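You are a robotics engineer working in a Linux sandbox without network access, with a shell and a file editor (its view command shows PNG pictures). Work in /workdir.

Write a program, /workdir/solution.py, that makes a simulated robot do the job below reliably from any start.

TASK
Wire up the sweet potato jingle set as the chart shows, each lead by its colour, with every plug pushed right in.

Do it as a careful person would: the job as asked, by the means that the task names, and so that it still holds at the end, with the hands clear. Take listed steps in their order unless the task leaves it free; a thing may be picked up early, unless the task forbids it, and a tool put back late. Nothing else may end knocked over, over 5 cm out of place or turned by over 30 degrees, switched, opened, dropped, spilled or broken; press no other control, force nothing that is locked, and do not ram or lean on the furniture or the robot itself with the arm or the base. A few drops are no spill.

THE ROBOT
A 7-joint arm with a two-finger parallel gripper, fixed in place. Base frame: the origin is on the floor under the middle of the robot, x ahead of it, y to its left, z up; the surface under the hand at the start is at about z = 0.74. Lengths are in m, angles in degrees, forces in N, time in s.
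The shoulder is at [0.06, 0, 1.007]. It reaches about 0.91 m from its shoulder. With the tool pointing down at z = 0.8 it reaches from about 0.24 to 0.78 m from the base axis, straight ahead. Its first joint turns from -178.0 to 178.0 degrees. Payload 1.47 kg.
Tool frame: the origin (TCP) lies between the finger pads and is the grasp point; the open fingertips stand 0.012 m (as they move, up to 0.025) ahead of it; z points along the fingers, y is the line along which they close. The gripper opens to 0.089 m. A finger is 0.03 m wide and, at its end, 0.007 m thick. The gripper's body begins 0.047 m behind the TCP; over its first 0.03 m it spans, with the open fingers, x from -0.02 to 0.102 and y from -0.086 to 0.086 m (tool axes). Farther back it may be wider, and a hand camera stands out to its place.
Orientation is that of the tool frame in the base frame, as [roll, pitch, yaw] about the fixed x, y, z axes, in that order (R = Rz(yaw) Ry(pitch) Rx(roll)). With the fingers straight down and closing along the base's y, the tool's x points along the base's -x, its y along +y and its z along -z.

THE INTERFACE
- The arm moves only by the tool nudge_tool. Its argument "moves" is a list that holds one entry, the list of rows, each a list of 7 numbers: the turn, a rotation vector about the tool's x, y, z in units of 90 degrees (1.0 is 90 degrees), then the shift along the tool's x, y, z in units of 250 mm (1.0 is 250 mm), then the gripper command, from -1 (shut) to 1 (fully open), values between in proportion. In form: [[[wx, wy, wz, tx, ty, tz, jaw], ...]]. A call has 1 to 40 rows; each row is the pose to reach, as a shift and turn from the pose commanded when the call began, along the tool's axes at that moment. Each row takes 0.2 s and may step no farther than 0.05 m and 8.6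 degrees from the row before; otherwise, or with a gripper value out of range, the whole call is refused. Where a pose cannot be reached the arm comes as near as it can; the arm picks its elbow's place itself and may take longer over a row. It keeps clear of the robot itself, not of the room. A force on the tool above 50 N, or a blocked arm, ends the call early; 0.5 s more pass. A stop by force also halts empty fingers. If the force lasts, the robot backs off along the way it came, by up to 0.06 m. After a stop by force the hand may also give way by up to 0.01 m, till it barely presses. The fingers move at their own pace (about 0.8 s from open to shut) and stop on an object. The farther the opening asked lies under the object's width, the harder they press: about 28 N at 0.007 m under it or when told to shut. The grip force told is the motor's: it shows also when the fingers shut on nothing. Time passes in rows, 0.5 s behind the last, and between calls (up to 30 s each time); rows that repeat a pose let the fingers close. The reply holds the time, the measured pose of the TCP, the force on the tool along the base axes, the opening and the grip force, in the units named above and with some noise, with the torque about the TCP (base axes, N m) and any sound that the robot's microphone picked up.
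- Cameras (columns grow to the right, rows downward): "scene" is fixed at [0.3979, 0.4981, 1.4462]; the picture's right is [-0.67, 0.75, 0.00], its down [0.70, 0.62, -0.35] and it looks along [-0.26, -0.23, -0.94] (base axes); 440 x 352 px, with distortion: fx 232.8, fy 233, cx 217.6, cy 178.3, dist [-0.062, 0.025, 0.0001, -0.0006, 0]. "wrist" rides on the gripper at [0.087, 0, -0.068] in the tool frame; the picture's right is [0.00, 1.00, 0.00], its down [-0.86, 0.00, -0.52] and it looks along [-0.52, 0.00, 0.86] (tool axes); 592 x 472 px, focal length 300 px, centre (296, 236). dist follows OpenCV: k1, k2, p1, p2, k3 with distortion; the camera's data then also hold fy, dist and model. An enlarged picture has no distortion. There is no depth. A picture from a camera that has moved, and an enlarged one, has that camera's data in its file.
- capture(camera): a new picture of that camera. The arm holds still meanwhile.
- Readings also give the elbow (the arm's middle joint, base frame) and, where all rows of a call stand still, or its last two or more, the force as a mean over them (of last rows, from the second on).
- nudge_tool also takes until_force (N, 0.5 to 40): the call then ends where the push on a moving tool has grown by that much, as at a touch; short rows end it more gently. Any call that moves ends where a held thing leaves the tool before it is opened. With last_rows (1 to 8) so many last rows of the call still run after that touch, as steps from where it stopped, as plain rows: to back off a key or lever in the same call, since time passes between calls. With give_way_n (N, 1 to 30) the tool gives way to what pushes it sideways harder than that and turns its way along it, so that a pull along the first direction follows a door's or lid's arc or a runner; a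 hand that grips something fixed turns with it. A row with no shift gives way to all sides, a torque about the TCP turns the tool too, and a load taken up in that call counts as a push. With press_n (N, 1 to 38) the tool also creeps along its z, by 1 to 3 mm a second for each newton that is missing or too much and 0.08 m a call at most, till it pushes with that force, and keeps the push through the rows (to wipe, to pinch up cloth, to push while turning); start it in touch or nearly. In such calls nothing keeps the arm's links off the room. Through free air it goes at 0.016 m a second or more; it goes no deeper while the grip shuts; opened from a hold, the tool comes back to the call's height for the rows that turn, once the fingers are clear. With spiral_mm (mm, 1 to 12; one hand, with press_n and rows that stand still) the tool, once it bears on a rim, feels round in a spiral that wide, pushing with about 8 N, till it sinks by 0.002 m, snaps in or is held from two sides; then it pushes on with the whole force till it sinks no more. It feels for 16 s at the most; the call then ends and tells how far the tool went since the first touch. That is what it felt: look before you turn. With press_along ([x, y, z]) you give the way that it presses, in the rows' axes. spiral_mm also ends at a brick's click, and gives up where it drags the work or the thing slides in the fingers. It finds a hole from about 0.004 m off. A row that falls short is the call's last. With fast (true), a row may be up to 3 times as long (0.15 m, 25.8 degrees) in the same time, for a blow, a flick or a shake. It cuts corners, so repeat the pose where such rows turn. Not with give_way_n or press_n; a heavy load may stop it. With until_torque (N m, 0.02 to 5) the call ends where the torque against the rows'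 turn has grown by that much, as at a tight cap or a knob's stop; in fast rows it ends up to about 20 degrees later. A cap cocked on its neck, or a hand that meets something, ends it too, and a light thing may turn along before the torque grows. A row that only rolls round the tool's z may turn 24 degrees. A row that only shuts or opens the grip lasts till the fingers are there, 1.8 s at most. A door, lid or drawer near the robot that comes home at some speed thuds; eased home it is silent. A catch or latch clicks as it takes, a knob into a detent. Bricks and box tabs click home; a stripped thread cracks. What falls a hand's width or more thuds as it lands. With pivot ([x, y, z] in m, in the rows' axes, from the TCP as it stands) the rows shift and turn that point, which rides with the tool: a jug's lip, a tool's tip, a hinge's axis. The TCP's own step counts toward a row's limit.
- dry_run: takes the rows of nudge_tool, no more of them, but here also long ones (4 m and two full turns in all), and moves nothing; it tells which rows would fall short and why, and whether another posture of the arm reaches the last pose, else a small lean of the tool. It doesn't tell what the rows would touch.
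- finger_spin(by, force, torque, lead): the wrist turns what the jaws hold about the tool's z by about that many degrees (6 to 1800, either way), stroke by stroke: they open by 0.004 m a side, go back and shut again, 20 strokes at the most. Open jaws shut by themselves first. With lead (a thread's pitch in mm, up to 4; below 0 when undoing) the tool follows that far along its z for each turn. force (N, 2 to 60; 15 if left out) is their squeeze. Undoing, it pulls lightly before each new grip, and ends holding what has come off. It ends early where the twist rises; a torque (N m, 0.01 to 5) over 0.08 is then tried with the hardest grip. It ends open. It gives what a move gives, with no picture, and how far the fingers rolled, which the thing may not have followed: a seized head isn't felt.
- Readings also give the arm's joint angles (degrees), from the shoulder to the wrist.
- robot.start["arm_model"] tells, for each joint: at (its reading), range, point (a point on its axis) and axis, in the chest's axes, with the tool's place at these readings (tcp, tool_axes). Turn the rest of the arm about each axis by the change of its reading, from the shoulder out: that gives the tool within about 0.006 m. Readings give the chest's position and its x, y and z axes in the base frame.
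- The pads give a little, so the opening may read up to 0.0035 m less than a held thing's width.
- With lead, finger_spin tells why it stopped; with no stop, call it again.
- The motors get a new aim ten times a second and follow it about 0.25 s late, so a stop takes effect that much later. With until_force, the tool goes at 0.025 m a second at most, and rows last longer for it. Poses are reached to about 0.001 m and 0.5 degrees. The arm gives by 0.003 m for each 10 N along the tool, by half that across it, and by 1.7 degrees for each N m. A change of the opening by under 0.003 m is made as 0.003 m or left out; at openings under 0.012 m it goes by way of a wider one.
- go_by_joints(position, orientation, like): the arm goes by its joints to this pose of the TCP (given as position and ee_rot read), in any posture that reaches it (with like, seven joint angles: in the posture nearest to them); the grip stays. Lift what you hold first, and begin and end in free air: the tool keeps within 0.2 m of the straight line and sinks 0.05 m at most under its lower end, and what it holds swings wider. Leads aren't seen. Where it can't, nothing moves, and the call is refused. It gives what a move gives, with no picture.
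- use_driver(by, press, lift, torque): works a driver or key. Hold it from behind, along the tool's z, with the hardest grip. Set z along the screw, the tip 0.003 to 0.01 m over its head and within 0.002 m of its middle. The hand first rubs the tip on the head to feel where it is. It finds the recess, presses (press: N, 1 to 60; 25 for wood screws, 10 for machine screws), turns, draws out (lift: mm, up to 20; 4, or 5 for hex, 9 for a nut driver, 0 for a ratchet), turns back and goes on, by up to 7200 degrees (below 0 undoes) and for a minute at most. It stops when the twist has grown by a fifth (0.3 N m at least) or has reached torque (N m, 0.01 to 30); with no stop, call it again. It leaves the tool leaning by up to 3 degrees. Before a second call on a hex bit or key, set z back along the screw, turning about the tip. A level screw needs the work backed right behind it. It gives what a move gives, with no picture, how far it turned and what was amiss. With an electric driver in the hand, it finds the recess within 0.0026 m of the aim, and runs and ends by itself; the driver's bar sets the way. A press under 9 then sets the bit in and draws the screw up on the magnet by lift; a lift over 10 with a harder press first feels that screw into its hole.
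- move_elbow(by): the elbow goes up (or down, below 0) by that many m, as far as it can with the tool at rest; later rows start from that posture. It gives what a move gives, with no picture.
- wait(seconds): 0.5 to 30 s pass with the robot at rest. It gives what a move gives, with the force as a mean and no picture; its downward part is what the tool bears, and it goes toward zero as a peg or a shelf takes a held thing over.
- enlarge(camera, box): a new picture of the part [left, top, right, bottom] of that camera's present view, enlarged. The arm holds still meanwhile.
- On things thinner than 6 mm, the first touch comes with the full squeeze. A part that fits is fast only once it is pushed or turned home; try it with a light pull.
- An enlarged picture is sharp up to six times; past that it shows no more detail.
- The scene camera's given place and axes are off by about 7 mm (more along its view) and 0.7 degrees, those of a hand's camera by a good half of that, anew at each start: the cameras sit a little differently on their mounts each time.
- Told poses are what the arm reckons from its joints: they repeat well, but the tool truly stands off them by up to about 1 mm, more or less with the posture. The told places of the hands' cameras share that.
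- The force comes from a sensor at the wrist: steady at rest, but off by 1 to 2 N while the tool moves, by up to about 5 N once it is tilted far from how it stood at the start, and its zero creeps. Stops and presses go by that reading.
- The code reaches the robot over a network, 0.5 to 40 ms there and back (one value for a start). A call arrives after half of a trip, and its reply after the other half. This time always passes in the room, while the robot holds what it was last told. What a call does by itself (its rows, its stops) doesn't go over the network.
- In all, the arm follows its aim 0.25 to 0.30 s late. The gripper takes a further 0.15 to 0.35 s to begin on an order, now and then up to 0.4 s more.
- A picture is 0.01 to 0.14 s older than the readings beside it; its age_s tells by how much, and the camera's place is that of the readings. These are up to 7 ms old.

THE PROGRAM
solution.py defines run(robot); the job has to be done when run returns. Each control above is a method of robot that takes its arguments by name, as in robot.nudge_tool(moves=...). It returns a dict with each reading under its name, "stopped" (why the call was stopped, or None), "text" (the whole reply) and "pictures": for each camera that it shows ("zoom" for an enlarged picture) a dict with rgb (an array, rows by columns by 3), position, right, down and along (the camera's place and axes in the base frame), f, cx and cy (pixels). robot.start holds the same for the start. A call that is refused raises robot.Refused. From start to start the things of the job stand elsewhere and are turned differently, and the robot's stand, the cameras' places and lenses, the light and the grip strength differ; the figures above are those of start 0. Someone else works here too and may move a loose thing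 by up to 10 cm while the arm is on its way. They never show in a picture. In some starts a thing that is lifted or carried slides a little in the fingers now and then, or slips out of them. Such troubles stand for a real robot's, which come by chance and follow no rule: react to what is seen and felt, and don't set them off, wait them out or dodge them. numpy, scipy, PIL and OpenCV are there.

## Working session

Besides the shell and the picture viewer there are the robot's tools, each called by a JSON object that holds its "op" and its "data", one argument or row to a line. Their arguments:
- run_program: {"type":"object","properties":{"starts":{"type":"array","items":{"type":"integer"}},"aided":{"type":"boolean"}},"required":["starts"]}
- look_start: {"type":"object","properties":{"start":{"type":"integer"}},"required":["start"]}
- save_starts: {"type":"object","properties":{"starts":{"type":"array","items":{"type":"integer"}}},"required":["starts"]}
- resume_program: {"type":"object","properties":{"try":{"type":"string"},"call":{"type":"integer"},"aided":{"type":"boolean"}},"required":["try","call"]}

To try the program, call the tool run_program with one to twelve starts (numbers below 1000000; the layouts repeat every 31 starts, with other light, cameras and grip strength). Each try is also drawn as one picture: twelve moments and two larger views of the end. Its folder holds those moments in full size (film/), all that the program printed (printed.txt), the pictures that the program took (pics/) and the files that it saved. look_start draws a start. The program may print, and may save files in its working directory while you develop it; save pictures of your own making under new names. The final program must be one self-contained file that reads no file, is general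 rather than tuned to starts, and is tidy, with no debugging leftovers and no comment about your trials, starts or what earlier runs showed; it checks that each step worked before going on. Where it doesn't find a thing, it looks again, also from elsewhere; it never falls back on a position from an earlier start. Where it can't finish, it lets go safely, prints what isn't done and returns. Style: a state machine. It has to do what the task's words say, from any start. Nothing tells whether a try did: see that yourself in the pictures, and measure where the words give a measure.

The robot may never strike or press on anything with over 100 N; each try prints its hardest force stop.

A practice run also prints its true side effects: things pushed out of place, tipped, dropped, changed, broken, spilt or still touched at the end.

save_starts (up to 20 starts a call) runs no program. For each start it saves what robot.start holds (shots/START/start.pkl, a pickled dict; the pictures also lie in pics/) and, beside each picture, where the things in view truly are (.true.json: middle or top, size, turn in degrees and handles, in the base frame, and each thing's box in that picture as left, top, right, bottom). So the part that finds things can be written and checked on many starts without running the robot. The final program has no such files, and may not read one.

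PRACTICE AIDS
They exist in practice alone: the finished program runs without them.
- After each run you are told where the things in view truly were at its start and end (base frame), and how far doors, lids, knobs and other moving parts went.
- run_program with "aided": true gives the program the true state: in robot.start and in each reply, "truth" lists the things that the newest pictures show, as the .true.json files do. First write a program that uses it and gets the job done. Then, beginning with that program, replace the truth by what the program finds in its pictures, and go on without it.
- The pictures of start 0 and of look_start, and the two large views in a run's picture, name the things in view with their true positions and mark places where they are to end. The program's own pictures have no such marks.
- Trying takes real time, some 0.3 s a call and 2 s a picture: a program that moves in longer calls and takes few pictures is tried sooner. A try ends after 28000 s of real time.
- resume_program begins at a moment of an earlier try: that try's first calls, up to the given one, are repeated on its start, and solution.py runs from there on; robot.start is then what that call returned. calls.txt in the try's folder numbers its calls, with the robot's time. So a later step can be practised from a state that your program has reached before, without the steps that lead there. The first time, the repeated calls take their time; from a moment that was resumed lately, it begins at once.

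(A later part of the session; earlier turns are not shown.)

```bash
cd /workdir && wc -l src/* && cat src/70_job.py
```

```text
  243 src/10_common.py
   67 src/20_calibration.py
  131 src/30_units.py
   80 src/32_sockets.py
  182 src/40_plugs.py
  154 src/50_hand.py
  211 src/60_planning.py
  534 src/70_job.py
 1602 total


# ---------------------------------------------------------------- the job

class Job:
    """The state machine. Each state is a method that returns the next state, or None at the end."""

    def __init__(self, robot):
        self.hand = Hand(robot)
        self.middle = self.hand.position
        self.units, self.leads, self.awkward_places = {}, [], []
        self.table = self.lead = self.socket = self.plug = self.held = self.stance = None
        self.above, self.idle_force, self.taken_anew = 0.0, np.zeros(3), False

    @property
    def sockets(self):
        return [socket for lead in self.leads for socket in lead.sockets]

    # -- getting about

    def before_units(self, position, distance, z):
        """The place at height z that is nearest to position and at least that far before the units."""
        player = self.units["player"]
        return at_height(position - way(player.heading) * max(0.0, player.local(position)[0] + distance), z)

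    def travel(self, position, angles):
        """Takes the empty hand to a pose, over whatever stands in the way."""
        hand = self.hand
        height = max(position[2], TABLE_Z + 0.13)
        path = list(zip(np.linspace(hand.position, position, 20), np.linspace(hand.angles, angles, 20)))
        while (self.units and height < TABLE_Z + 0.3
               and any(clearance(self.units, at_height(place, height), turned) < 0.02 for place, turned in path)):
            height += 0.02
        if height > hand.position[2] + 0.01 and hand.position[2] < TABLE_Z + 0.25:
            hand.move(at_height(hand.position, min(height, TABLE_Z + 0.25)))
        over = at_height(position, height if position[2] < TABLE_Z + 0.25 else position[2])
        if not hand.move(over, angles, hold=1) or abs(hand.joints[2]) > 35:
            hand.straighten(at_height(position, max(over[2], HIGH_Z)), angles)
        return np.linalg.norm(hand.position - position) < 0.003 or hand.move(position, angles, hold=1)

    # -- learning the scene

    def leads_toward(self, bearing):
        """Looks down at the table that way, sets the colour gains by it and gives the leads' middles."""
        hand = self.hand
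        self.travel(*camera_pose(at_height(way(bearing) * 0.45, TABLE_Z), bearing + 180, 83, 0.5))
        hand.gain = wood_gain(hand.look().raw)
        return lead_middles(hand.look(), Plan(way(bearing) * 0.47, 0.45, 0.002))

    def find_leads(self):
        """Looks about for the part of the table on which the leads lie."""
        hand, seen = self.hand, {}
        hand.move(at_height(hand.position, TABLE_Z + 0.38))
        for swing in (0, 0, -35, 35, -70, 70, -105, 105):
            seen.update(self.leads_toward(heading_of(self.middle) + swing))
            if seen:
                self.middle = sum(seen.values()) / len(seen)
            if len(seen) == len(COLOURS):
                break
        if not seen:
            return self.finish
        seen.update(self.leads_toward(heading_of(self.middle)))
        self.middle = sum(seen.values()) / len(seen)
        note("middle", self.middle, WOOD / hand.gain)  #dev
        return self.calibrate

    def calibrate(self):
        """Finds how the camera sits on its mount from the outline of the fingers over the table."""
        hand, bearing = self.hand, heading_of(self.middle)
        for shift, turn in ((8, 270), (-8, 90), (20, 270), (-20, 90)):
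            hand.opening = FULL_OPENING
            self.travel(at_height(frame(shift) @ self.middle * 0.95, TABLE_Z + 0.1), (bearing + turn, -10, 0))
            shots = [(hand.look((86, 136, 506, 472)), hand.width)]
            hand.set_opening(0.014)
            shots.append((hand.look((206, 230, 386, 374)), hand.width))
            mount = fit_mount(shots)
            note("mount", mount)  #dev
            if mount is not None:
                hand.mount, hand.opening = mount, FULL_OPENING
                return self.survey
        return self.finish

    def survey(self):
        """Finds the five units and their sockets, from further places where they don't all show."""
        bearing, views = heading_of(self.middle), []
        for spots in (((-3, -30), (8, -10), (28, 5)), ((40, 20), (-15, -40)), ((20, -20), (-25, -45))):
            for place, heading in spots:
                self.travel(at_height(way(bearing + place) * 0.43, TABLE_Z + 0.29), (bearing + 360 + heading, 24, 0))
                views.append(self.hand.look())
                keep("u", views[-1])  #dev
            units = find_units(views, bearing)
            if len(units) == len(jingle_set()):
                self.units = units
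                row = units["battery"].face + units["sensor"].face - units["speaker"].face - units["lantern"].face
                for unit in units.values():
                    unit.heading = heading_of(row) - 90.0
                if all(self.measure(units[unit.name]) for unit in jingle_set()):
                    return self.study_chart
        return self.finish

    def measure(self, unit):
        """Looks for the unit's sockets, first in line with the others; tells whether they showed."""
        alone, heading = unit.face, unit.heading
        in_row = alone + way(heading) * np.median([unit.local(other.face)[0] for other in self.units.values()])
        for face, turn, dip, reach in ((in_row, 0, 35, 0.022), (in_row, -15, 30, 0.03), (alone, 15, 45, 0.03)):
            unit.face, unit.heading = face, heading
            self.travel(*camera_pose(face, heading + turn, dip, 0.25))
            found = refine_unit(self.hand.look_at(face, unit.width + 0.08), unit, min(reach, 0.09 / len(unit.rings)))
            keep(unit.name, face=face, heading=heading, mount=self.hand.mount, gain=self.hand.gain); note(unit.name, found, unit.face, round(unit.heading, 1))  #dev
            if found:
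                return True
        return False

    def study_chart(self):
        """Reads which colour joins which unit to the player."""
        player = self.units["player"]
        chart = player.face + way(player.heading) * 0.21 + UP * 0.07
        for turn, dip in ((0, 32), (-10, 40), (10, 25), (20, 35)):
            self.travel(*camera_pose(chart, player.heading + turn, dip, 0.42))
            colours = read_chart(self.hand.look_at(chart, 0.4), player)
            keep("chart", mount=self.hand.mount, gain=self.hand.gain); note("chart", colours)  #dev
            if colours:
                self.leads = [Lead(colour, [Socket(self.units[name], 0, colour), Socket(player, index, colour)])
                              for index, (name, colour) in enumerate(zip(CHART_ROWS, colours))]
                return self.choose
        return self.finish

    # -- choosing and taking a plug

    def overlook(self):
        """Takes the open hand to where its camera sees the table from the units to the near edge."""
        hand, player = self.hand, self.units["player"]
        target = at_height(player.face - way(player.heading) * 0.3, TABLE_Z)
        dip = np.degrees(np.arccos(np.clip(0.46 - target @ way(player.heading), 0.07, 0.25) / 0.52))
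        pose = camera_pose(target, player.heading + 180, dip, 0.52)
        if hand.position[2] < HIGH_Z:
            hand.move(self.before_units(hand.position, 0.15, HIGH_Z))
        hand.straighten(*pose)
        hand.opening = FULL_OPENING
        hand.move(*pose, hold=4)

    def is_awkward(self, place):
        """Whether taking hold has failed at that place."""
        return any(flat_distance(place, known) < 0.012 for known in self.awkward_places)

    def has_room(self, position, angles):
        """Whether the hand can take that pose, clear of the units and of the seated plugs."""
        seated = [finger_clearance(socket.plug(), position, angles) for socket in self.sockets if socket.filled]
        return within_reach(position, angles) and min([clearance(self.units, position, angles)] + seated) > 0.003

    def options(self, lead):
        """Ways to go on with one lead: their cost, plug and first state."""
        yield 60 - 25 * lead.misses * len(lead.seated), None, self.unplug if lead.seated else self.tug
        plugs = self.table.loose_plugs(lead.colour, lead.seated)
        for plug in plugs:
            on_top, beside = self.table.crowding(plug)
            left = sum((plug.centre - other.centre) @ plug.axes[:, 1] for other in plugs)
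            would_twist = left * (lead.outward @ way(self.units["player"].heading + 90)) < 0
            note("option", lead.colour, plug.centre, round(plug.heading), "s%.2f" % plug.score, on_top, beside, would_twist, self.has_room(*grip_pose(plug, lead.stance_for(plug)[1])))  #dev
            if not self.is_awkward(plug.centre) and self.has_room(*grip_pose(plug, lead.stance_for(plug)[1])):
                yield min(2 * on_top, 25) + min(beside / 10, 20) + 5 * would_twist, plug, self.inspect

    def rank(self, lead, options):
        """The cost of taking up a lead now: high where it would bury the plugs of another."""
        if lead.seated:
            return 2 * lead.attempts - 200.0
        burial = 0.0
        for colour in set(options) - {lead.colour}:
            rooms = [min(flat_distance(plug.centre, point) for point in lead.course())
                     for _, plug, _ in options[colour] if plug is not None]
            burial += np.interp(max(rooms, default=1.0), (0.02, 0.055), (20.0, 0.0))
        at_edge = self.table.leads[lead.colour][np.abs(self.table.depth - self.table.edge_depth) < 0.035].sum()
        note("rank", lead.colour, round(burial), round(at_edge))  #dev
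        return 2 * lead.attempts + burial - min(at_edge / 10, 15)

    def choose(self):
        """Looks over the table and picks the lead to go on with, and the way to do so."""
        leads, player = [lead for lead in self.leads if lead.is_open], self.units["player"]
        if not leads:
            return self.review
        self.overlook()
        views = [self.hand.look(box) for box in ((0, 20, 320, 276), (272, 20, 592, 276))]
        for view in views: keep("t", view, units={k: (u.face, u.heading) for k, u in self.units.items()})  #dev
        self.table = Table(views, Plan(player.face - way(player.heading) * 0.17, 0.48, 0.0015), self.units)
        options = {lead.colour: sorted(self.options(lead), key=lambda option: option[0]) for lead in leads}
        self.lead = min(leads, key=lambda lead: self.rank(lead, options) + options[lead.colour][0][0])
        _, self.plug, state = options[self.lead.colour][0]
        self.socket, self.taken_anew = self.lead.empty[0], False
        self.lead.attempts += 1
        self.lead.misses += 1
        return state

    def inspect(self):
        """Looks at the chosen plug from above, as it may have moved or lie under a cable."""
        hand, guess = self.hand, self.plug
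        self.travel(*camera_pose(guess.centre, radial(guess.centre) + 180, 88, 0.3))
        view = hand.look_at(guess.centre, 0.16)
        keep("top_" + guess.colour, view)  #dev
        near = Table([view], Plan(guess.centre, 0.08, 0.001), self.units)
        plugs = near.loose_plugs(guess.colour, self.lead.seated)
        if not plugs:
            return self.leave
        plug, found = fit_lying(view, min(plugs, key=lambda plug: flat_distance(plug.centre, guess.centre)))
        on_top, beside = near.crowding(plug)
        report("top", plug, found, on_top, beside)  #dev
        if found < 0.55 or on_top > 5 or flat_distance(plug.centre, guess.centre) > 0.012:
            return self.leave
        self.plug, self.above = Plug(plug.colour, plug.centre, frame(plug.heading)), 0.005 if beside > 5 else 0.0015
        self.stance = self.lead.stance_for(self.plug)
        note("stance", self.socket.unit.name, self.stance)  #dev
        return self.grasp

    def grasp(self):
        """Looks again from just over the plug, takes it by its rear and checks the width of the grip."""
        hand = self.hand
        position, angles = grip_pose(self.plug, self.stance[1], self.above)
        hand.opening = 2 * (BODY_HALF[1] + FINGER_ROOM)
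        if not (self.has_room(position, angles) and self.travel(position + UP * 0.045, angles)):
            return self.leave
        view = hand.look_at(self.plug.centre, 0.09)
        keep("hov_" + self.plug.colour, view)  #dev
        plug, found = fit_lying(view, self.plug)
        report("hover", plug, found)  #dev
        width, plug.axes = plug.width, frame(self.plug.heading, angles_of(plug.axes)[1])
        position, angles = grip_pose(plug, self.stance[1], self.above)
        if (found < 0.6 or flat_distance(plug.centre, self.plug.centre) > 0.005 or abs(angles[0] - hand.angles[0]) > 30
                or not self.has_room(position, angles) or hand.settle(position, angles) + self.above > 0.008):
            return self.leave
        hand.set_opening(0.0)
        if not 2 * BODY_HALF[1] - 0.0013 < hand.width < width + 0.0013:
            return self.leave
        centre = plug.seen_from(hand.position, hand.axes).centre * [1, 0, 1]
        self.held = Plug(plug.colour, centre, usual_hold(self.stance[1]).axes)
        return self.lift

    def leave(self):
        """Leaves a plug that can't be taken as it lies."""
        self.awkward_places.append(self.plug.centre)
        return self.let_go

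    def let_go(self):
        """Opens a little and rises gently, giving in to any loop that hangs on the fingers."""
        hand, pull = self.hand, np.zeros(3)
        if hand.opening == 0.0:
            hand.set_opening(hand.width + 2 * FINGER_ROOM)
        for _ in range(8):
            if hand.position[2] > FREE_Z - 0.01:
                break
            hand.move(self.before_units(hand.position + pull, 0.1, FREE_Z), step=0.02, until_force=4)
            pull = np.clip(hand.force * 0.015, -0.05, 0.05)
        return self.choose

    # -- moving a lead

    def glide(self, position, angles=None):
        """Takes what is held to a pose; tells whether it got there without a snag or a slip."""
        return self.hand.move(position, angles, step=0.02, until_force=7) and self.hand.width > CABLE_RADIUS

    def lift(self):
        """Draws the pin from under whatever may lie across it, and lifts the plug."""
        hand = self.hand
        back = hand.position - way(hand.angles[0]) * 0.02 + UP * 0.005
        if self.has_room(back, hand.angles):
            self.glide(back)
        if not self.rise():
            return self.put_down
        return self.carry if self.lead.seated else self.hoist

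    def rise(self):
        """Lifts what is held to the carrying height, clear of the units; tells whether it came along."""
        position = self.hand.position
        return self.glide(position + UP * 0.02) and self.glide(self.before_units(position, 0.1, CARRY_Z))

    def hang(self, turn):
        """Raises the lead till it hangs free of the others, and turns the wrist that far from its stop."""
        player = self.units["player"]
        place = player.face - way(player.heading) * 0.15
        bearing = radial(place)
        return (self.glide(at_height(place, HANGING_Z - 0.2), (self.hand.heading_at(place), 0.0, 0.0))
                and self.glide(at_height(place, HANGING_Z), (bearing + turn, 30 * np.cos(np.radians(turn)), 0.0)))

    def hoist(self):
        """Hangs a lead from its first plug and sets the other one down in the open, within reach of the player."""
        hand, table, lead, mouth = self.hand, self.table, self.lead, self.socket.mouth
        if not self.hang(25 if self.stance[0] < radial(mouth) + 180 else 335):
            return self.lay_out
        peek(self, "turned")  #dev
        cost = np.interp(table.plan.distance(mouth), (0.0, 0.29, 0.335, 0.39, 1.0), (0.29, 0.0, 0.0, 0.03, 0.9))
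        cost += 0.1 * np.abs(table.depth - 0.18) + ((table.plan.points - mouth) @ lead.outward > 0)
        for place in lead.landings:
            cost += np.maximum(0.06 - table.plan.distance(place), 0.0)
        spot = table.bare_spot(lead.colour, cost)
        lead.landings.append(spot)
        note("! spot", self.units["player"].local(spot))  #dev
        position, angles = self.lined_up(AIMING_GAP)
        end = self.before_units(position, 0.12, LYING_Z)
        rise = np.clip(TRAILING_REACH[lead.colour] - flat_distance(end, spot), 0.15, LEAD_SPAN - 0.05)
        drift = way(heading_of(end - spot)) * 0.05 - self.socket.inward * 0.015
        over = at_height(spot - drift + way(hand.angles[0]) * 0.04, HANGING_Z - 0.03)
        if self.glide(drawn_in(over, hand.angles)) and self.glide(drawn_in(end + UP * rise, angles), angles):
            peek(self, "laid")  #dev
            return self.carry
        return self.lay_out

    def carry(self):
        """Brings the held plug to a place just before its socket."""
        position, angles = self.lined_up(AIMING_GAP)
        over = position - self.socket.inward * 0.005 + UP * 0.025
        if all(self.glide(place, angles) for place in (self.before_units(position, 0.1, CARRY_Z), over, position)):
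            if not self.lead.seated: peek(self, "there")  #dev
            return self.aim
        return self.put_down

    def lower_at(self, place):
        """Slackens the lead in hand, takes it to a place as far as it follows, and lowers it to the table."""
        hand = self.hand
        if hand.width > CABLE_RADIUS:
            slack = self.before_units(hand.position, 0.1, min(hand.position[2], CARRY_Z))
            hand.move(slack, step=0.02, until_force=20)
            self.glide(at_height(place, CARRY_Z), (hand.heading_at(place), 0.0, 0.0))
            hand.move(at_height(hand.position, TABLE_Z + 0.005 + finger_drop(hand.angles)), step=0.004, until_force=8)
        return self.let_go

    def put_down(self):
        """Sets what is held down on a bare part of the table."""
        return self.lower_at(self.table.bare_spot(self.lead.colour, 0.2 * self.table.plan.distance(self.hand.position)))

    def lay_out(self):
        """Lowers a hanging lead aslant, so that its ends come to lie stretched out before the units."""
        hand, player = self.hand, self.units["player"]
        end = at_height(player.face - way(player.heading) * 0.16 + self.lead.outward * 0.3, CARRY_Z)
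        if hand.width > CABLE_RADIUS and hand.position[2] > FREE_Z:
            hand.move(hand.position - UP * 0.08, step=0.02)
            self.glide(end, (hand.heading_at(end), 0.0, 0.0))
        return self.lower_at(hand.position)

    # -- freeing a lead

    def tug(self):
        """Takes a lead whose plugs can't be taken by its cable, to lay it on top of the others."""
        hand, colour = self.hand, self.lead.colour
        pieces = (piece for piece in self.table.pinch_places(colour) if not self.is_awkward(piece.centre))
        grips = ((piece, grip_pose(side, lean, 0.0005))
                 for piece in pieces for lean in (0, -15, 15) for side in (piece, piece.turned_round()))
        piece, pose = next(((piece, pose) for piece, pose in grips if self.has_room(*pose)), (None, None))
        if piece is None:
            self.awkward_places.clear()
            return self.choose
        position, angles = pose
        note("! tug", colour, self.units["player"].local(piece.centre), angles)  #dev
        self.awkward_places.append(piece.centre)
        hand.opening = 2 * (CABLE_RADIUS + FINGER_ROOM)
        if not self.travel(position + UP * 0.06, angles):
            return self.let_go
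        view = hand.look_at(piece.centre, 0.09)
        keep("tug_" + colour, view)  #dev
        aside = cable_offset(view, piece)
        note("! aside", aside)  #dev
        if (aside is None or not self.has_room(position + aside, angles)
                or hand.settle(position + aside, angles) > 0.012):
            return self.let_go
        hand.set_opening(0.0)
        if hand.width > CABLE_RADIUS and self.rise():
            self.hang(180)
        return self.lay_out

    def take_seated(self, gap, farther_back):
        """Takes hold of the plug that stands that far out of the socket; tells whether that worked."""
        hand, socket = self.hand, self.socket
        self.stance = min(socket.stances, key=lambda stance: abs(stance[2] - socket.roll))
        hold = usual_hold(self.stance[1])
        self.held = Plug(socket.colour, hold.along(farther_back), hold.axes)
        position, angles = self.lined_up(gap)
        hand.opening = 2 * (BODY_HALF[1] + FINGER_ROOM)
        if not (self.travel(self.before_units(position, 0.1, FREE_Z), angles)
                and hand.move(position + UP * 0.04 - socket.inward * 0.01, angles, step=0.02)
                and hand.settle(position, angles) < 0.004):
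            return False
        hand.heard_snap, self.idle_force = False, hand.force
        hand.set_opening(0.0)
        return 0.8 < hand.width / (2 * BODY_HALF[1]) < 1.5

    def unplug(self):
        """Pulls out the seated end of a lead whose other end can't be taken, to hang the lead anew."""
        self.socket = self.lead.seated[0]
        if not self.take_seated(0.0, 0.0):
            return self.let_go
        if not self.hand.move(*self.lined_up(AIMING_GAP), step=0.003, hold=1) or self.check_hold() is None:
            return self.release
        self.socket.filled = False
        self.socket = self.lead.empty[0]
        self.stance = self.socket.stances[0]
        return self.hoist if self.rise() else self.put_down

    # -- plugging in

    def lined_up(self, gap):
        heading, _, roll = self.stance
        return self.socket.pose(self.held, gap, roll, heading)

    def held_gap(self):
        return self.socket.gap(self.held.placed_at(self.hand.position, self.hand.axes))

    def check_hold(self):
        """Looks how the plug sits in the fingers; gives the view, or None where the plug sits badly."""
        hand = self.hand
        view = hand.look_at(self.held.placed_at(hand.position, hand.axes).along(0.012), 0.075)
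        keep("held_" + self.held.colour, view, held=(self.held.centre, self.held.axes), mouth=self.socket.mouth)  #dev
        plug, found = fit_held(view, self.held.placed_at(view.tcp, view.tool_axes))
        report("held", plug, found)  #dev
        if found < 0.4 or hand.width < 0.01:
            return None
        self.held = plug.seen_from(view.tcp, view.tool_axes)
        return view

    def aim(self):
        """Looks at the held plug and its socket in one picture, and lines them up by it."""
        hand, socket = self.hand, self.socket
        hand.move(hold=1)
        view = self.check_hold()
        if view is None:
            return self.put_down
        mouth = find_ring(view, socket.mouth, socket.unit.heading, socket.unit.rings[socket.index], 0.004, 0.0064)
        note("! ring", np.round(find_ring.dbg, 1), None if mouth is None else ((mouth - socket.mouth) @ frame(socket.unit.heading) * 1e3).round(1))  #dev
        if mouth is not None:
            socket.mouth = mouth
        heading, lean, roll = self.stance
        for self.stance in [(heading, lean, roll + more) for more in (0, 5, -5, 10, -10)]:
            if self.has_room(*self.lined_up(0.007)):
                return self.enter
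        return self.put_down

    def enter(self):
        """Brings the pin into the socket, feeling for it where the pin meets the face."""
        hand, socket, pin = self.hand, self.socket, PIN_LENGTH[self.socket.colour]
        hand.heard_snap, self.idle_force = False, hand.force
        if hand.move(*self.lined_up(pin + 0.003), step=0.004, hold=2, until_force=5):
            hand.move(*self.lined_up(0.0), step=0.002, until_force=5)
        self.trace("touch")  #dev
        if self.held_gap() > pin - 0.0025:
            hand.move(hold=3, press_n=10, press_along=[*map(float, socket.inward @ hand.axes)], spiral_mm=5)
            self.trace("spiral")  #dev
            if self.held_gap() > pin - 0.0025:
                return self.withdraw
            tip = self.held.placed_at(hand.position, hand.axes).along(BODY_HALF[0] + pin) - socket.mouth
            self.held.centre -= (tip - socket.inward * (tip @ socket.inward)) @ hand.axes
        return self.push

    def trace(self, tag):  #dev
        plug = self.held.placed_at(self.hand.position, self.hand.axes); axes = frame(self.socket.unit.heading)  #dev
        note("!", tag, ((plug.along(BODY_HALF[0]) - self.socket.mouth) @ axes * 1e3).round(1), angles_of(axes.T @ plug.axes).round(0), ((self.hand.force - self.idle_force) @ axes).round(0), self.hand.heard_snap)  #dev
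  #dev
    def pushing_force(self):
        return (self.idle_force - self.hand.force) @ self.socket.inward

    def push(self):
        """Pushes in short steps till the plug snaps home, giving way to what presses it aside."""
        hand = self.hand
        for _ in range(16):
            if hand.heard_snap or self.pushing_force() > HARDEST_PUSH or self.held_gap() < -0.005:
                break
            aside = hand.force - self.idle_force + self.socket.inward * self.pushing_force()
            self.held.centre -= (aside - np.clip(aside, -2.0, 2.0)) @ hand.axes * 0.0001
            hand.move(*self.lined_up(self.held_gap() - 0.0025), hold=1)
        self.trace("pushed")  #dev
        for _ in range(6):
            if abs(self.pushing_force()) < 3.0:
                break
            hand.move(*self.lined_up(self.held_gap() + self.pushing_force() * 0.0003), hold=1)
        self.socket.widest_gap = 0.005 if hand.heard_snap else -np.inf
        if hand.heard_snap or (not self.taken_anew and self.check_hold() is not None and self.held_gap() < 0.005):
            return self.release
        return self.withdraw

    def withdraw(self):
        """Draws a plug that doesn't go home back out of the socket."""
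        self.hand.move(*self.lined_up(AIMING_GAP), step=0.005)
        return self.put_down

    def release(self):
        """Lets go of the plug in the socket, rises and checks how it sits."""
        hand, socket = self.hand, self.socket
        hand.set_opening(2 * (BODY_HALF[1] + FINGER_ROOM))
        socket.roll, self.lead.misses = self.stance[2], 0
        hand.move(hand.position + UP * 0.04 - socket.inward * 0.01, step=0.015)
        return self.check_seat() or self.let_go

    def check_seat(self):
        """Looks whether the plug is home; gives the state that mends it where it is part way in."""
        socket = self.socket
        view = self.hand.look_at(socket.plug().centre, 0.08)
        keep("seat_" + socket.colour, view, mouth=socket.mouth, heading=socket.unit.heading, roll=socket.roll)  #dev
        self.plug, found = fit_seated(view, socket.plug(0.001, socket.roll))
        report("seat", self.plug, found, "gap %.1f" % (socket.gap(self.plug) * 1e3))  #dev
        socket.filled = found > 0.4 and socket.gap(self.plug) < socket.widest_gap
        if socket.filled:
            socket.widest_gap = min(socket.widest_gap, socket.gap(self.plug) + 0.0023)
        return self.reseat if found > 0.4 and not socket.filled and self.lead.is_open else None

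    def reseat(self):
        """Takes a plug that is part way in anew, a little farther back."""
        self.lead.attempts += 1
        self.taken_anew = True
        return self.push if self.take_seated(self.socket.gap(self.plug), 0.003) else self.let_go

    # -- ending

    def review(self):
        """Looks at every plug again, as a later lead may have pulled at an earlier one."""
        row = self.units["player"]
        places = [(lead, socket) for lead in self.leads for socket in lead.sockets]
        for self.lead, self.socket in sorted(places, key=lambda place: row.local(place[1].mouth)[1]):
            self.travel(*camera_pose(self.socket.plug().centre, self.socket.unit.heading, 40, 0.2))
            mend = self.check_seat()
            if self.lead.is_open:
                return mend or self.choose
        return self.finish

    def finish(self):
        """Takes the hand clear and tells what isn't done."""
        if self.units:
            self.overlook()
        if not self.sockets:
            print("Not done: the set and its chart were not found, so no lead is plugged in.")
        for socket in self.sockets:
            if not socket.filled:
                print(f"Not done: the {socket.colour} lead is not pushed home in the {socket.unit.name}.")


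def run(robot):
    state = Job(robot).find_leads
    while state is not None:
        note("==", state.__name__)  #dev
        state = state()
```

```bash
cd /workdir && cat src/50_hand.py src/60_planning.py
```

```text
# ---------------------------------------------------------------- the hand

def radial(position):
    return heading_of(position - SHOULDER)


def wrist_heading(position, heading):
    """The heading as the wrist counts it at that place: its stop lies on the way out from the shoulder."""
    return radial(position) + (heading - radial(position)) % 360.0


def posture(position, angles):
    """The span from shoulder to wrist and the last joint's angle at that pose, with the elbow on top."""
    x, y, z = tool_axes(angles).T
    outward = way(radial(position))
    for _ in range(8):
        wrist = position - WRIST_BACK * z - WRIST_OFFSET * outward - SHOULDER
        span = np.linalg.norm(wrist)
        bend = np.arccos(np.clip((span ** 2 + FOREARM ** 2 - UPPER_ARM ** 2) / (2 * span * FOREARM), -1, 1))
        forearm = frame(heading_of(wrist), np.degrees(np.arcsin(wrist[2] / span) - bend) - FOREARM_CRANK)[:, 0]
        outward = forearm - z * (forearm @ z)
        outward /= np.linalg.norm(outward)
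    upright = radial(position) + 180.0 - angles[0]
    return span, upright + wrap(heading_of([outward @ x, -outward @ y]) - upright)


def within_reach(position, angles):
    span, turn = posture(position, angles)
    return span < LONGEST_SPAN and abs(turn) < WIDEST_TURN


def drawn_in(position, angles):
    """The position, drawn toward the shoulder till the arm need not stretch."""
    while posture(position, angles)[0] > LONGEST_SPAN - 0.02:
        position = position + (SHOULDER - position) * 0.01
    return position


def tilt_of(angles):
    return Rotation.from_matrix(frame(*angles) @ frame(angles[0]).T).as_rotvec(degrees=True)


def camera_pose(target, heading, dip, distance):
    """The pose from which the camera looks down by dip at the target, as near that heading as can be."""
    for change in (0, -6, 6, -12, 12, -20, 20):
        angles = np.array([heading + change, 90.0 - dip - CAMERA_TILT, 0.0])
        position = target - tool_axes(angles) @ (CAMERA_IN_TOOL + CAMERA_AXES[:, 2] * distance)
        angles[0] = wrist_heading(position, angles[0])
        if within_reach(position, angles):
            break
    return position, angles


class Hand:
    """Moves the tool to places with angles (heading, lean, roll), and takes pictures."""

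    def __init__(self, robot):
        self.robot = robot
        self.mount, self.gain = np.zeros(6), np.ones(3)
        self.opening, self.heard_snap = FULL_OPENING, False
        self.whole = robot.capture(camera="wrist")["pictures"]["wrist"]
        self._read(robot.start)

    def _call(self, control, **arguments):
        """Uses a control that moves the arm; tells whether it ran to its end."""
        try:
            reply = control(**arguments)
        except self.robot.Refused:
            note("!! refused", arguments.keys())  #dev
            return False
        self._read(reply)
        return not reply["stopped"] and "out of reach" not in reply["text"]

    def _read(self, reply):
        self.heard_snap |= "heard: snap" in reply.get("text", "")
        self.position, self.force = np.array(reply["position"], float), np.array(reply["force"], float)
        self.width, self.joints = reply["width"], np.array(reply["joint angles"], float)
        self.axes = Rotation.from_euler("xyz", reply["ee_rot"], degrees=True).as_matrix()
        self.angles = angles_of(self.axes * FLIP)
        counted = radial(self.position) + 180.0 - self.joints[6]
        self.angles[0] = counted + wrap(self.angles[0] - counted)

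    def heading_at(self, place):
        """The heading nearest to the present one that the wrist can hold with ease at that place."""
        return float(np.clip(self.angles[0], radial(place) + 20, radial(place) + 340))

    def _rows(self, position, angles, shares):
        jaw = float(np.clip(2 * self.opening / FULL_OPENING - 1, -1, 1))
        start, end = (np.r_[tilt_of(pose), pose[0]] for pose in (self.angles, angles))
        rows = []
        for share in shares:
            *tilt, heading = start + (end - start) * share
            axes = Rotation.from_rotvec(tilt, degrees=True).as_matrix() @ tool_axes([heading])
            turn = Rotation.from_matrix(self.axes.T @ axes).as_rotvec(degrees=True)
            shift = (position - self.position) @ self.axes * share
            rows.append([*map(float, turn / 90.0), *map(float, shift / 0.25), jaw])
        return rows

    def move(self, position=None, angles=None, step=0.04, hold=0, **options):
        """Goes in a straight line, turning evenly; tells whether nothing stopped it."""
        position = self.position if position is None else np.asarray(position, float)
        angles = self.angles if angles is None else np.asarray(angles, float)
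        for _ in range(8):
            turn = np.linalg.norm(tilt_of(angles) - tilt_of(self.angles) + UP * (angles[0] - self.angles[0]))
            count = 1 + int(max(np.linalg.norm(position - self.position) / step, turn / 7.5))
            shares = np.minimum(np.arange(1, count + hold + 1) / count, 1.0)
            if not self._call(self.robot.nudge_tool, moves=[self._rows(position, angles, shares[:40])], **options):
                break
            if len(shares) <= 40:
                return True
        return False

    def settle(self, position, angles):
        """Comes down gently on a near pose; tells how far off it ends."""
        self.move(position + UP * 0.018, angles, step=0.015, hold=1)
        for _ in range(2):
            self.move(position, angles, step=0.003, hold=2, until_force=5)
            if np.linalg.norm(position - self.position) < 0.001:
                break
        return np.linalg.norm(position - self.position)

    def straighten(self, position, angles):
        """Rises and goes to a high pose by the joints, so that the elbow ends on top."""
        if self.position[2] < HIGH_Z - 0.01:
            self.move(at_height(self.position, HIGH_Z))
        orientation = Rotation.from_matrix(tool_axes(angles)).as_euler("xyz", degrees=True)
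        like = [radial(position), 0.0, 0.0, 110.0, 0.0, 70.0, float(np.clip(posture(position, angles)[1], -175, 175))]
        if not self._call(self.robot.go_by_joints, position=position.tolist(), orientation=orientation.tolist(),
                          like=like):
            self.move(angles=(radial(self.position) + 180.0, 0.0, 0.0))

    def set_opening(self, opening):
        rows = 3 + int(abs(opening - self.width) / 0.02)
        self.opening = opening
        self.move(hold=rows)

    def look(self, box=None):
        if box is None:
            picture = self.robot.capture(camera="wrist")["pictures"]["wrist"]
        else:
            picture = self.robot.enlarge(camera="wrist", box=[int(edge) for edge in box])["pictures"]["zoom"]
        return View(picture, self.mount, self.gain)

    def look_at(self, point, size):
        """An enlarged picture of about that width round a point."""
        whole = self.whole
        limits = np.array(whole["rgb"].shape[1::-1], float)
        local = ((point - self.position) @ self.axes - CAMERA_IN_TOOL) @ CAMERA_AXES - self.mount[:3] * 1e-3
        scale = whole["f"] / max(local[2], 0.03)
        half = limits / 2 * np.clip(size * scale / limits[0], 1 / 6, 1)
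        centre = np.clip(local[:2] * scale + [whole["cx"], whole["cy"]], half, limits - half)
        return self.look([*(centre - half), *(centre + half)])


# ---------------------------------------------------------------- planning

HAND_POINTS = np.concatenate([
    grid((-0.016, 0.016), (-0.024, 0.0, 0.024), (0.024, 0.01, -0.01, -0.03)),
    grid((-0.012, 0.012), (-0.031, 0.031), (0.012, 0.0, -0.015)),
    grid((-0.02, 0.0, 0.02), np.linspace(-0.062, 0.062, 7), (-0.045, -0.07, -0.1)),
    grid((0.045, 0.07, 0.102), (-0.02, 0.0, 0.02), (-0.055, -0.095)),
    grid((-0.063, -0.04), (-0.018, 0.0, 0.018), (-0.088, -0.12)),
    grid((-0.04, 0.0, 0.04), (-0.04, 0.0, 0.04), (-0.13, -0.16, -0.19, -0.22))])


def clearance(units, position, angles):
    """How near the hand at that pose comes to the units."""
    points, nearest = position + HAND_POINTS @ tool_axes(angles).T, []
    for unit in units.values():
        local = unit.local(points)
        boxes = [(0.0, UNIT_DEPTH, unit.width / 2, 0.065), (0.03, 0.05, unit.width / 2 + 0.025, 0.005)]
        for front, back, half, top in boxes + TALL_PARTS.get(unit.name, []):
            beyond = np.maximum([front, -half, -1.0] - local, local - [back, half, top])
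            nearest.append((np.linalg.norm(np.maximum(beyond, 0), axis=1) + np.minimum(beyond.max(1), 0)).min())
    return min(nearest)


def finger_clearance(plug, position, angles):
    """How near the half open fingers at that pose come to a plug."""
    places = np.linspace(SLEEVE_END, BODY_HALF[0], 10)
    local = (np.array([plug.along(x) for x in places]) - position) @ tool_axes(angles)
    beyond = np.maximum(np.c_[np.abs(local[:, :2]), local[:, 2]] - [FINGER_HALF, 0.026, FINGER_TIP], 0.0)
    return (np.linalg.norm(beyond, axis=1) - np.where(places > -BODY_HALF[0], BODY_HALF[1], CABLE_RADIUS)).min()


@dataclass
class Socket:
    """A socket and the colour of its lead. Its plug counts as home while it shows less than widest_gap."""
    unit: Unit
    index: int
    colour: str
    filled: bool = False
    widest_gap: float = -np.inf
    roll: float = 0.0

    def __post_init__(self):
        self.mouth = self.unit.socket(self.index)
        self.stances = self.find_stances()

    @property
    def inward(self):
        return way(self.unit.heading)

    def plug(self, gap=0.0, roll=0.0):
        """A plug in line with the socket, its body that far from the face."""
        return Plug(self.colour, self.mouth - self.inward * (BODY_HALF[0] + gap), frame(self.unit.heading, 0, roll))

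    def gap(self, plug):
        return (self.mouth - plug.along(BODY_HALF[0])) @ self.inward

    def pose(self, held, gap, roll, heading):
        """The hand's pose, near that heading, that lines the held plug up with the socket."""
        plug = self.plug(gap, roll)
        axes = plug.axes @ held.axes.T
        angles = angles_of(axes * FLIP)
        angles[0] = heading + wrap(angles[0] - heading)
        return plug.centre - axes @ held.centre, angles

    def find_stances(self):
        """Heading, lean and roll for each way round that the wrist can turn to this socket, the easiest first."""
        options = grid(np.arange(self.unit.lean, 35, 2), np.arange(-28, 29, 4))
        costs = 2 * options[:, 0] + np.abs(options[:, 1]) + options[:, 1] ** 2 / 40
        straight, stances = radial(self.mouth) + wrap(self.unit.heading - radial(self.mouth)), {}
        for lean, roll in options[np.argsort(costs)]:
            for heading in {straight, straight + 360.0} - set(stances):
                if (not stances or abs(roll) <= 20) and all(
                        within_reach(*self.pose(usual_hold(lean), gap, roll, heading)) for gap in (-0.01, 0.04)):
                    stances[heading] = heading, lean, roll
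        return list(stances.values())


@dataclass
class Lead:
    """A lead with its two sockets: first that of its unit, then that of the player."""
    colour: str
    sockets: list
    attempts: int = 0
    misses: int = 0
    landings: list = field(default_factory=list)

    @property
    def seated(self):
        return [socket for socket in self.sockets if socket.filled]

    @property
    def empty(self):
        return [socket for socket in self.sockets if not socket.filled]

    @property
    def is_open(self):
        return bool(self.empty) and self.attempts < MOST_ATTEMPTS and all(socket.stances for socket in self.sockets)

    @property
    def outward(self):
        """The way along the row from the player to the lead's unit."""
        return way(heading_of(self.sockets[0].mouth - self.sockets[1].mouth))

    def stance_for(self, plug):
        """The stance at the next socket; with the other end seated, the one that twists the lead least."""
        socket = self.empty[0]
        if not self.seated:
            return socket.stances[0]
        sense = np.sign((self.seated[0].mouth - socket.mouth) @ way(socket.unit.heading + 90))
        start = grip_pose(plug, socket.unit.lean)[1][0]
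        return min(socket.stances, key=lambda stance: abs(stance[0] - start - 60 * sense))

    def course(self):
        """Points along the V in which the lead will lie once it is plugged in."""
        ends = [socket.mouth - socket.inward * 0.05 for socket in self.sockets]
        sag = np.sqrt(max((LEAD_SPAN - 0.08) ** 2 - flat_distance(*ends) ** 2, 0.0)) / 2
        return np.concatenate([np.linspace(end, np.mean(ends, 0) - self.sockets[0].inward * sag, 20) for end in ends])


def usual_hold(lean, above=0.0015):
    """A plug in the tool's axes, held by its rear so that the fingers end that far above its underside."""
    axes = tool_axes([0.0, lean])
    corners = np.array([[-FINGER_HALF, 0, FINGER_TIP], [FINGER_HALF, 0, FINGER_TIP]]) @ axes.T
    tcp = [BODY_HALF[0] - NOSE_FREE - corners[:, 0].max(), 0.0, above - BODY_HALF[2] - corners[:, 2].min()]
    return Plug("", np.zeros(3), np.eye(3)).seen_from(np.array(tcp), axes)


def grip_pose(plug, lean, above=0.0015):
    """The hand's pose that takes a lying plug so; askew where the wrist's stop is in the way."""
    heading, pitch, _ = angles_of(plug.axes)
    for askew in (0, -4, 4, -8, 8, -12, 12):
        angles = np.array([heading + askew, lean + pitch, 0.0])
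        position = plug.centre - tool_axes(angles) @ usual_hold(lean, above).centre
        position[2] = max(position[2], TABLE_Z + above + finger_drop(angles))
        angles[0] = wrist_heading(position, angles[0])
        if within_reach(position, angles):
            break
    return position, angles


def finger_drop(angles):
    """How far the fingers reach down from the TCP."""
    return np.abs(tool_axes(angles)[2]) @ [FINGER_HALF, FINGER_HALF, FINGER_TIP]


class Table:
    """What lies on a part of the table, as some views from one place show it."""

    def __init__(self, views, plan, units):
        self.views, self.plan = views, plan
        self.depth = -units["player"].local(plan.points)[..., 0]
        open_ground = self.depth > -0.02
        for unit in units.values():
            open_ground &= ~unit.covers(plan.points)
        self.leads = {colour: mean_seen(plan.layers(views, colour, LYING_Z)) * open_ground for colour in COLOURS}
        self.wood = mean_seen(plan.layers(views, "table", TABLE_Z)) > 0.5
        self.edge_depth = np.percentile(np.r_[self.depth[self.wood], 0.0], 99.5)

    def shown_at(self, point):
        """Where a raised point shows in the plan."""
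        return self.views[0].on_level(self.views[0].project(point), LYING_Z)

    def lead_at(self, colour, points):
        return sample(self.leads[colour], ((points - self.plan.corner) / self.plan.cell)[..., 1::-1], 0.0)

    def loose_plugs(self, colour, filled):
        """The plugs of that colour, but for those in the filled sockets."""
        seated = [self.shown_at(socket.plug().centre) for socket in filled]
        plugs = spot_plugs(self.plan, self.leads[colour], colour)
        return [plug for plug in plugs if all(flat_distance(plug.centre, s) > 0.015 for s in seated)][:2 - len(seated)]

    def cover(self, plug, ahead, left, colours=COLOURS):
        """The area in square mm that leads cover in a rectangle beside a plug."""
        points = grid(np.arange(*ahead, 0.001), np.arange(*sorted(left), 0.001), [0.0]) @ frame(plug.heading).T
        return float(np.any([self.lead_at(colour, plug.centre + points) > 0.3 for colour in colours], 0).sum())

    def crowding(self, plug):
        """How much of other leads lies on a plug, and how much of any where the fingers go."""
        finger = BODY_HALF[1] + np.array([0.004, FINGER_ROOM + 0.01])
        return (self.cover(plug, (-0.022, 0.013), (-0.001, 0.0015), set(COLOURS) - {plug.colour}),
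                sum(self.cover(plug, (-0.022, 0.014), side * finger) for side in (1, -1)))

    def others(self, colour):
        return np.max([self.leads[other] for other in COLOURS if other != colour], 0)

    def pinch_places(self, colour):
        """Straight pieces of a cable with room for the fingers, the best first, each given as a plug."""
        plan, own, others = self.plan, np.minimum(self.leads[colour], 0.5), self.others(colour)
        best, headings = np.zeros_like(own), np.zeros_like(own)
        for heading in range(0, 180, 10):
            ahead, aside = np.abs(plan.offsets(0.04, heading))
            clutter = (mean_under(own, (ahead < 0.02) & (aside > 0.007) & (aside < 0.022))
                       + mean_under(others, (ahead < 0.028) & (aside < 0.025)))
            score = mean_under(own, (ahead < 0.02) & (aside < 0.0015)) / (1 + 30 * clutter)
            headings[score > best] = heading
            best = np.maximum(best, score)
        best *= (0.5 + ramp(self.depth, 0.05, 0.12)) * (self.depth < self.edge_depth - 0.01)
        for plug in self.loose_plugs(colour, []):
            best *= plan.distance(plug.centre) > 0.035
        while best.max() > 0.04:
            centre = plan.best(best) + UP * LYING_Z
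            yield Plug(colour, centre, frame(headings.ravel()[np.argmax(best)]))
            best *= plan.distance(centre) > 0.015

    def bare_spot(self, colour, cost):
        """A place for a plug that is clear of the other leads, of the units and of the edge, and costs little."""
        room = ndimage.distance_transform_edt(self.others(colour) < 0.3) * self.plan.cell
        astray = np.maximum(0.0, np.maximum(0.11 - self.depth, self.depth - self.edge_depth + 0.08))
        return self.plan.best(np.minimum(room, 0.06) - astray - cost) + UP * LYING_Z
```

```bash
cd /workdir && cat src/10_common.py; grep -n "review" runs/035_start204/log.txt; wc -l runs/035_start204/log.txt
```

```text
"""Wires up the jingle set: each lead goes from its unit to the player, as the chart shows.

The job is a state machine (class Job):
    find_leads -> calibrate -> survey -> study_chart -> choose
    choose -> inspect -> grasp -> lift [-> hoist] -> carry -> aim -> enter -> push -> release -> let_go -> choose
    choose -> review -> finish, once no lead is left
A step that fails leads back to choose by way of leave, withdraw, put_down or lay_out. A plug that is
part way in goes to reseat, and a lead whose plugs lie buried goes to tug or unplug.

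Lengths are in m and angles in degrees. Headings count about the vertical. The hand's heading is the way
its camera looks, which is also the way that a held plug points; its lean tips the fingers toward that heading.
"""
from dataclasses import dataclass, field

import cv2
import numpy as np
from scipy import ndimage
from scipy.optimize import least_squares
from scipy.spatial.transform import Rotation

UP = np.array([0.0, 0.0, 1.0])
FLIP = np.array([-1.0, 1.0, -1.0])

# Heights
TABLE_Z = 0.74
LYING_Z = TABLE_Z + 0.007
SOCKET_Z = TABLE_Z + 0.034
CARRY_Z = TABLE_Z + 0.105
FREE_Z = TABLE_Z + 0.2
HIGH_Z = TABLE_Z + 0.32
HANGING_Z = TABLE_Z + 0.6

# The units. A tall part is (front, back, half width, top); that of the player is the chart behind it.
CHART_ROWS = ("battery", "sensor", "speaker", "lantern")
SOCKET_PITCH = 0.0475
UNIT_DEPTH = 0.08
BARREL_RING = 0.00375
JACK_RING = 0.00275
TALL_PARTS = {"sensor": [(0.038, 0.075, 0.028, 0.152)],
              "speaker": [(0.036, 0.08, 0.037, 0.152)],
              "lantern": [(0.028, 0.13, 0.05, 0.18), (0.042, 0.12, 0.04, 0.225)],
              "player": [(0.14, 0.3, 0.3, 0.27)]}

# The leads and their plugs
COLOURS = ("red", "green", "blue", "yellow")
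LEAD_SPAN = 0.48
CABLE_RADIUS = 0.002
BODY_HALF = np.array([0.0138, 0.0069, 0.0069])
BODY_ROUND = 0.0028
SLEEVE_END = -0.024
PIN_LENGTH = {"red": 0.0095, "yellow": 0.0095, "green": 0.014, "blue": 0.014}
TRAILING_REACH = {"red": 0.63, "yellow": 0.63, "green": 0.595, "blue": 0.595}

# The arm, the gripper and its camera
SHOULDER = np.array([0.06, 0.0, 1.007])
UPPER_ARM, FOREARM, FOREARM_CRANK = 0.2977, 0.3512, 12.75
WRIST_BACK, WRIST_OFFSET = 0.247, 0.076
LONGEST_SPAN, WIDEST_TURN = 0.64, 173.0
FULL_OPENING = 0.0888
FINGER_TIP = 0.025
FINGER_HALF = 0.016
CAMERA_IN_TOOL = np.array([0.0866, -0.0004, -0.0669])
CAMERA_TILT = 31.16
CAMERA_AXES = Rotation.from_euler("YZ", [-CAMERA_TILT, 90.0], degrees=True).as_matrix()

# Handling
FINGER_ROOM = 0.007
NOSE_FREE = 0.003
AIMING_GAP = 0.028
HARDEST_PUSH = 38.0
MOST_ATTEMPTS = 24

# Seeing. A spread tells how far a plug may be from a guess (mm and degrees, in its own axes).
WOOD = np.array([205.0, 170.0, 115.0])
CLIPPED = 245
FLAT_SPREAD = (5, 5, 0.01, 0.01, 0.01, 10)
TIPPED_SPREAD = (5, 5, 0.01, 10, 8, 10)
SEATED_SPREAD = (5, 1, 0.05, 10, 0.3, 1)


# ---------------------------------------------------------------- geometry

def way(heading):
    angle = np.radians(heading)
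    return np.array([np.cos(angle), np.sin(angle), 0.0])


def heading_of(vector):
    return float(np.degrees(np.arctan2(vector[1], vector[0])))


def wrap(angle):
    return (angle + 180.0) % 360.0 - 180.0


def at_height(point, z):
    return np.array([point[0], point[1], z])


def flat_distance(a, b):
    return float(np.hypot(a[0] - b[0], a[1] - b[1]))


def frame(heading, pitch=0.0, roll=0.0):
    """Axes (ahead, left, up) of a thing with that heading, its nose raised by pitch."""
    return Rotation.from_euler("ZYX", [heading, -pitch, roll], degrees=True).as_matrix()


def angles_of(axes):
    return Rotation.from_matrix(axes).as_euler("ZYX", degrees=True) * [1.0, -1.0, 1.0]


def tool_axes(angles):
    return frame(*angles) * FLIP


def grid(*axes):
    return np.stack(np.meshgrid(*axes, indexing="ij"), -1).reshape(-1, len(axes)).astype(float)


# ---------------------------------------------------------------- pictures

def sample(image, uv, outside=np.nan):
    """Values of a float image at pixel places of any shape (..., 2)."""
    uv = np.asarray(uv, np.float32)
    flat = uv.reshape(-1, uv.shape[-2] if uv.ndim > 1 else 1, 2)
    values = cv2.remap(image, flat[..., 0], flat[..., 1], cv2.INTER_LINEAR,
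                       borderMode=cv2.BORDER_CONSTANT, borderValue=(outside,) * 4)
    return values.reshape(uv.shape[:-1] + image.shape[2:])


def ramp(value, low, high):
    return np.clip((value - low) / (high - low), 0.0, 1.0).astype(np.float32)


def wood_gain(raw):
    """Colour gains that give the table, the yellowest large thing in view, its usual colour."""
    pixels = cv2.blur(raw.astype(np.float32), (5, 5)).reshape(-1, 3)
    pixels = pixels[pixels[:, 1] >= 0.5 * np.percentile(pixels[:, 1], 90)]
    tint = np.log((pixels[:, 1] + 1) / (pixels[:, 2] + 1))
    wood = pixels[np.abs(tint - np.percentile(tint, 85, method="nearest")) < 0.08]
    unclipped = wood[wood[:, 0] <= max(CLIPPED, np.percentile(wood[:, 0], 2))]
    return WOOD / np.median(unclipped / unclipped[:, 1:2], 0) / np.median(wood[:, 1])


def balanced(raw, gain):
    """The picture with the gains applied, and its red made up from green and blue where it is clipped."""
    r, g, b = cv2.split(np.float32(raw * gain))
    made_up = g + (g - b) * np.float32((WOOD[0] - WOOD[1]) / (WOOD[1] - WOOD[2]))
    return cv2.merge([np.where(raw[..., 0] > CLIPPED, np.maximum(r, made_up), r), g, b])


class View:
    """A picture with its camera. mount is the camera's error (mm, degrees) in its own axes."""

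    def __init__(self, picture, mount=np.zeros(6), gain=np.ones(3)):
        self.raw, self.rgb = picture["rgb"], balanced(picture["rgb"], gain)
        self.f = picture["f"]
        self.centre = np.array([picture["cx"], picture["cy"]]) - 0.5
        u, _, v = np.linalg.svd(np.column_stack([picture[k] for k in ("right", "down", "along")]))
        self.told = np.array(picture["position"], float), u @ v
        self.tool_axes = self.told[1] @ CAMERA_AXES.T
        self.tcp = self.told[0] - self.tool_axes @ CAMERA_IN_TOOL
        self.maps = {}
        self.picture, self.mount, self.gain = picture, mount, gain  #dev
        self.set_mount(mount)

    def set_mount(self, mount):
        position, axes = self.told
        self.position = position + axes @ mount[:3] * 1e-3
        self.axes = axes @ Rotation.from_rotvec(mount[3:], degrees=True).as_matrix()

    def project(self, points):
        local = (np.asarray(points) - self.position) @ self.axes
        return local[..., :2] / np.maximum(local[..., 2:], 1e-3) * self.f + self.centre

    def rays(self, uv):
        flat = (np.asarray(uv, float) - self.centre) / self.f
        return np.concatenate([flat, np.ones_like(flat[..., :1])], -1) @ self.axes.T

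    def on_plane(self, uv, point, normal):
        rays = self.rays(uv)
        return self.position + rays * ((point - self.position) @ normal / (rays @ normal))[..., None]

    def on_level(self, uv, z):
        return self.on_plane(uv, UP * z, UP)

    def look_up(self, name, points, outside=np.nan):
        return sample(self.map(name), self.project(points), outside)

    def behind_fingers(self, points):
        """Which points the wide open fingers may hide."""
        slope = (self.project(points) - self.centre) / self.f
        return (slope[..., 1] > 0.1) & (np.abs(slope[..., 0]) > 0.3)

    def map(self, name):
        """How much each pixel looks like the named stuff, from 0 to 1."""
        if name not in self.maps:
            self.maps[name] = self._make_map(name)
        return self.maps[name]

    def _make_map(self, name):
        if name == "grey":
            return self.rgb.mean(2) / 255.0
        if name == "finger":
            return ramp(cv2.GaussianBlur(self.rgb.max(2), (0, 0), 0.7), 120, 70)
        if name == "table":
            return cv2.medianBlur(np.uint8(self.map("wood") * 255), 11) / np.float32(255)
        if name == "lead":
            return np.max([self.map(colour) for colour in COLOURS], 0)
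        r, g, b = cv2.split(cv2.GaussianBlur(self.rgb, (0, 0), 0.7))
        total = r + g + b + 20.0
        warm = ramp((g - b) / (g + b + 13.0), 0.138, 0.158)
        if name == "red":
            return ramp((r - g - np.abs(g - b)) / total, 0.08, 0.26)
        if name == "green":
            return ramp((g - np.maximum(r, b)) / total, 0.02, 0.16)
        if name == "blue":
            return ramp((b - np.maximum(r, g)) / total, 0.02, 0.18) * ramp(b - r, 10, 30)
        if name == "yellow":
            return ramp((np.minimum(r, g) - b) / total, 0.14, 0.24)
        if name == "wood":
            return warm * ramp(total, 170, 230) * ramp((r - g) / total, 0.17, 0.13) * (1 - self.map("lead"))
        if name == "white":
            return (1 - warm) * ramp(total, 220, 280) * (1 - self.map("lead"))
        if name == "black":
            return ramp(total, 260, 200) * ramp((r - g) / total, 0.13, 0.08)
        if name == "brown":
            return ramp(total, 320, 260) * ramp((r - g) / total, 0.09, 0.14)
        raise KeyError(name)


def find_edges(inside, rgb, uv, normals, reach):
    """Offsets along the normals to where the inside map ends; NaN where no such edge is."""
    steps = np.arange(-reach - 3.0, reach + 3.01, 0.5)
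    places = uv[:, None] + normals[:, None] * steps[:, None]
    profile = sample(inside, places)
    falls = (profile[:, :-1] >= 0.5) & (profile[:, 1:] < 0.5) & (np.abs(steps[:-1]) <= reach)
    nearest = np.argmin(np.where(falls, np.abs(steps[:-1] + 0.25), np.inf), 1)
    slope = (np.diff(np.nan_to_num(sample(rgb, places)), axis=1) ** 2).sum(2)
    weight = slope ** 2 * (np.abs(np.arange(len(steps) - 1) - nearest[:, None]) <= 5) + 1e-9
    offsets = (weight * (steps[:-1] + 0.25)).sum(1) / weight.sum(1)
    return np.where(falls.any(1) & np.isfinite(profile).all(1), offsets, np.nan)
542:== review
1307:== review
1341 runs/035_start204/log.txt
```

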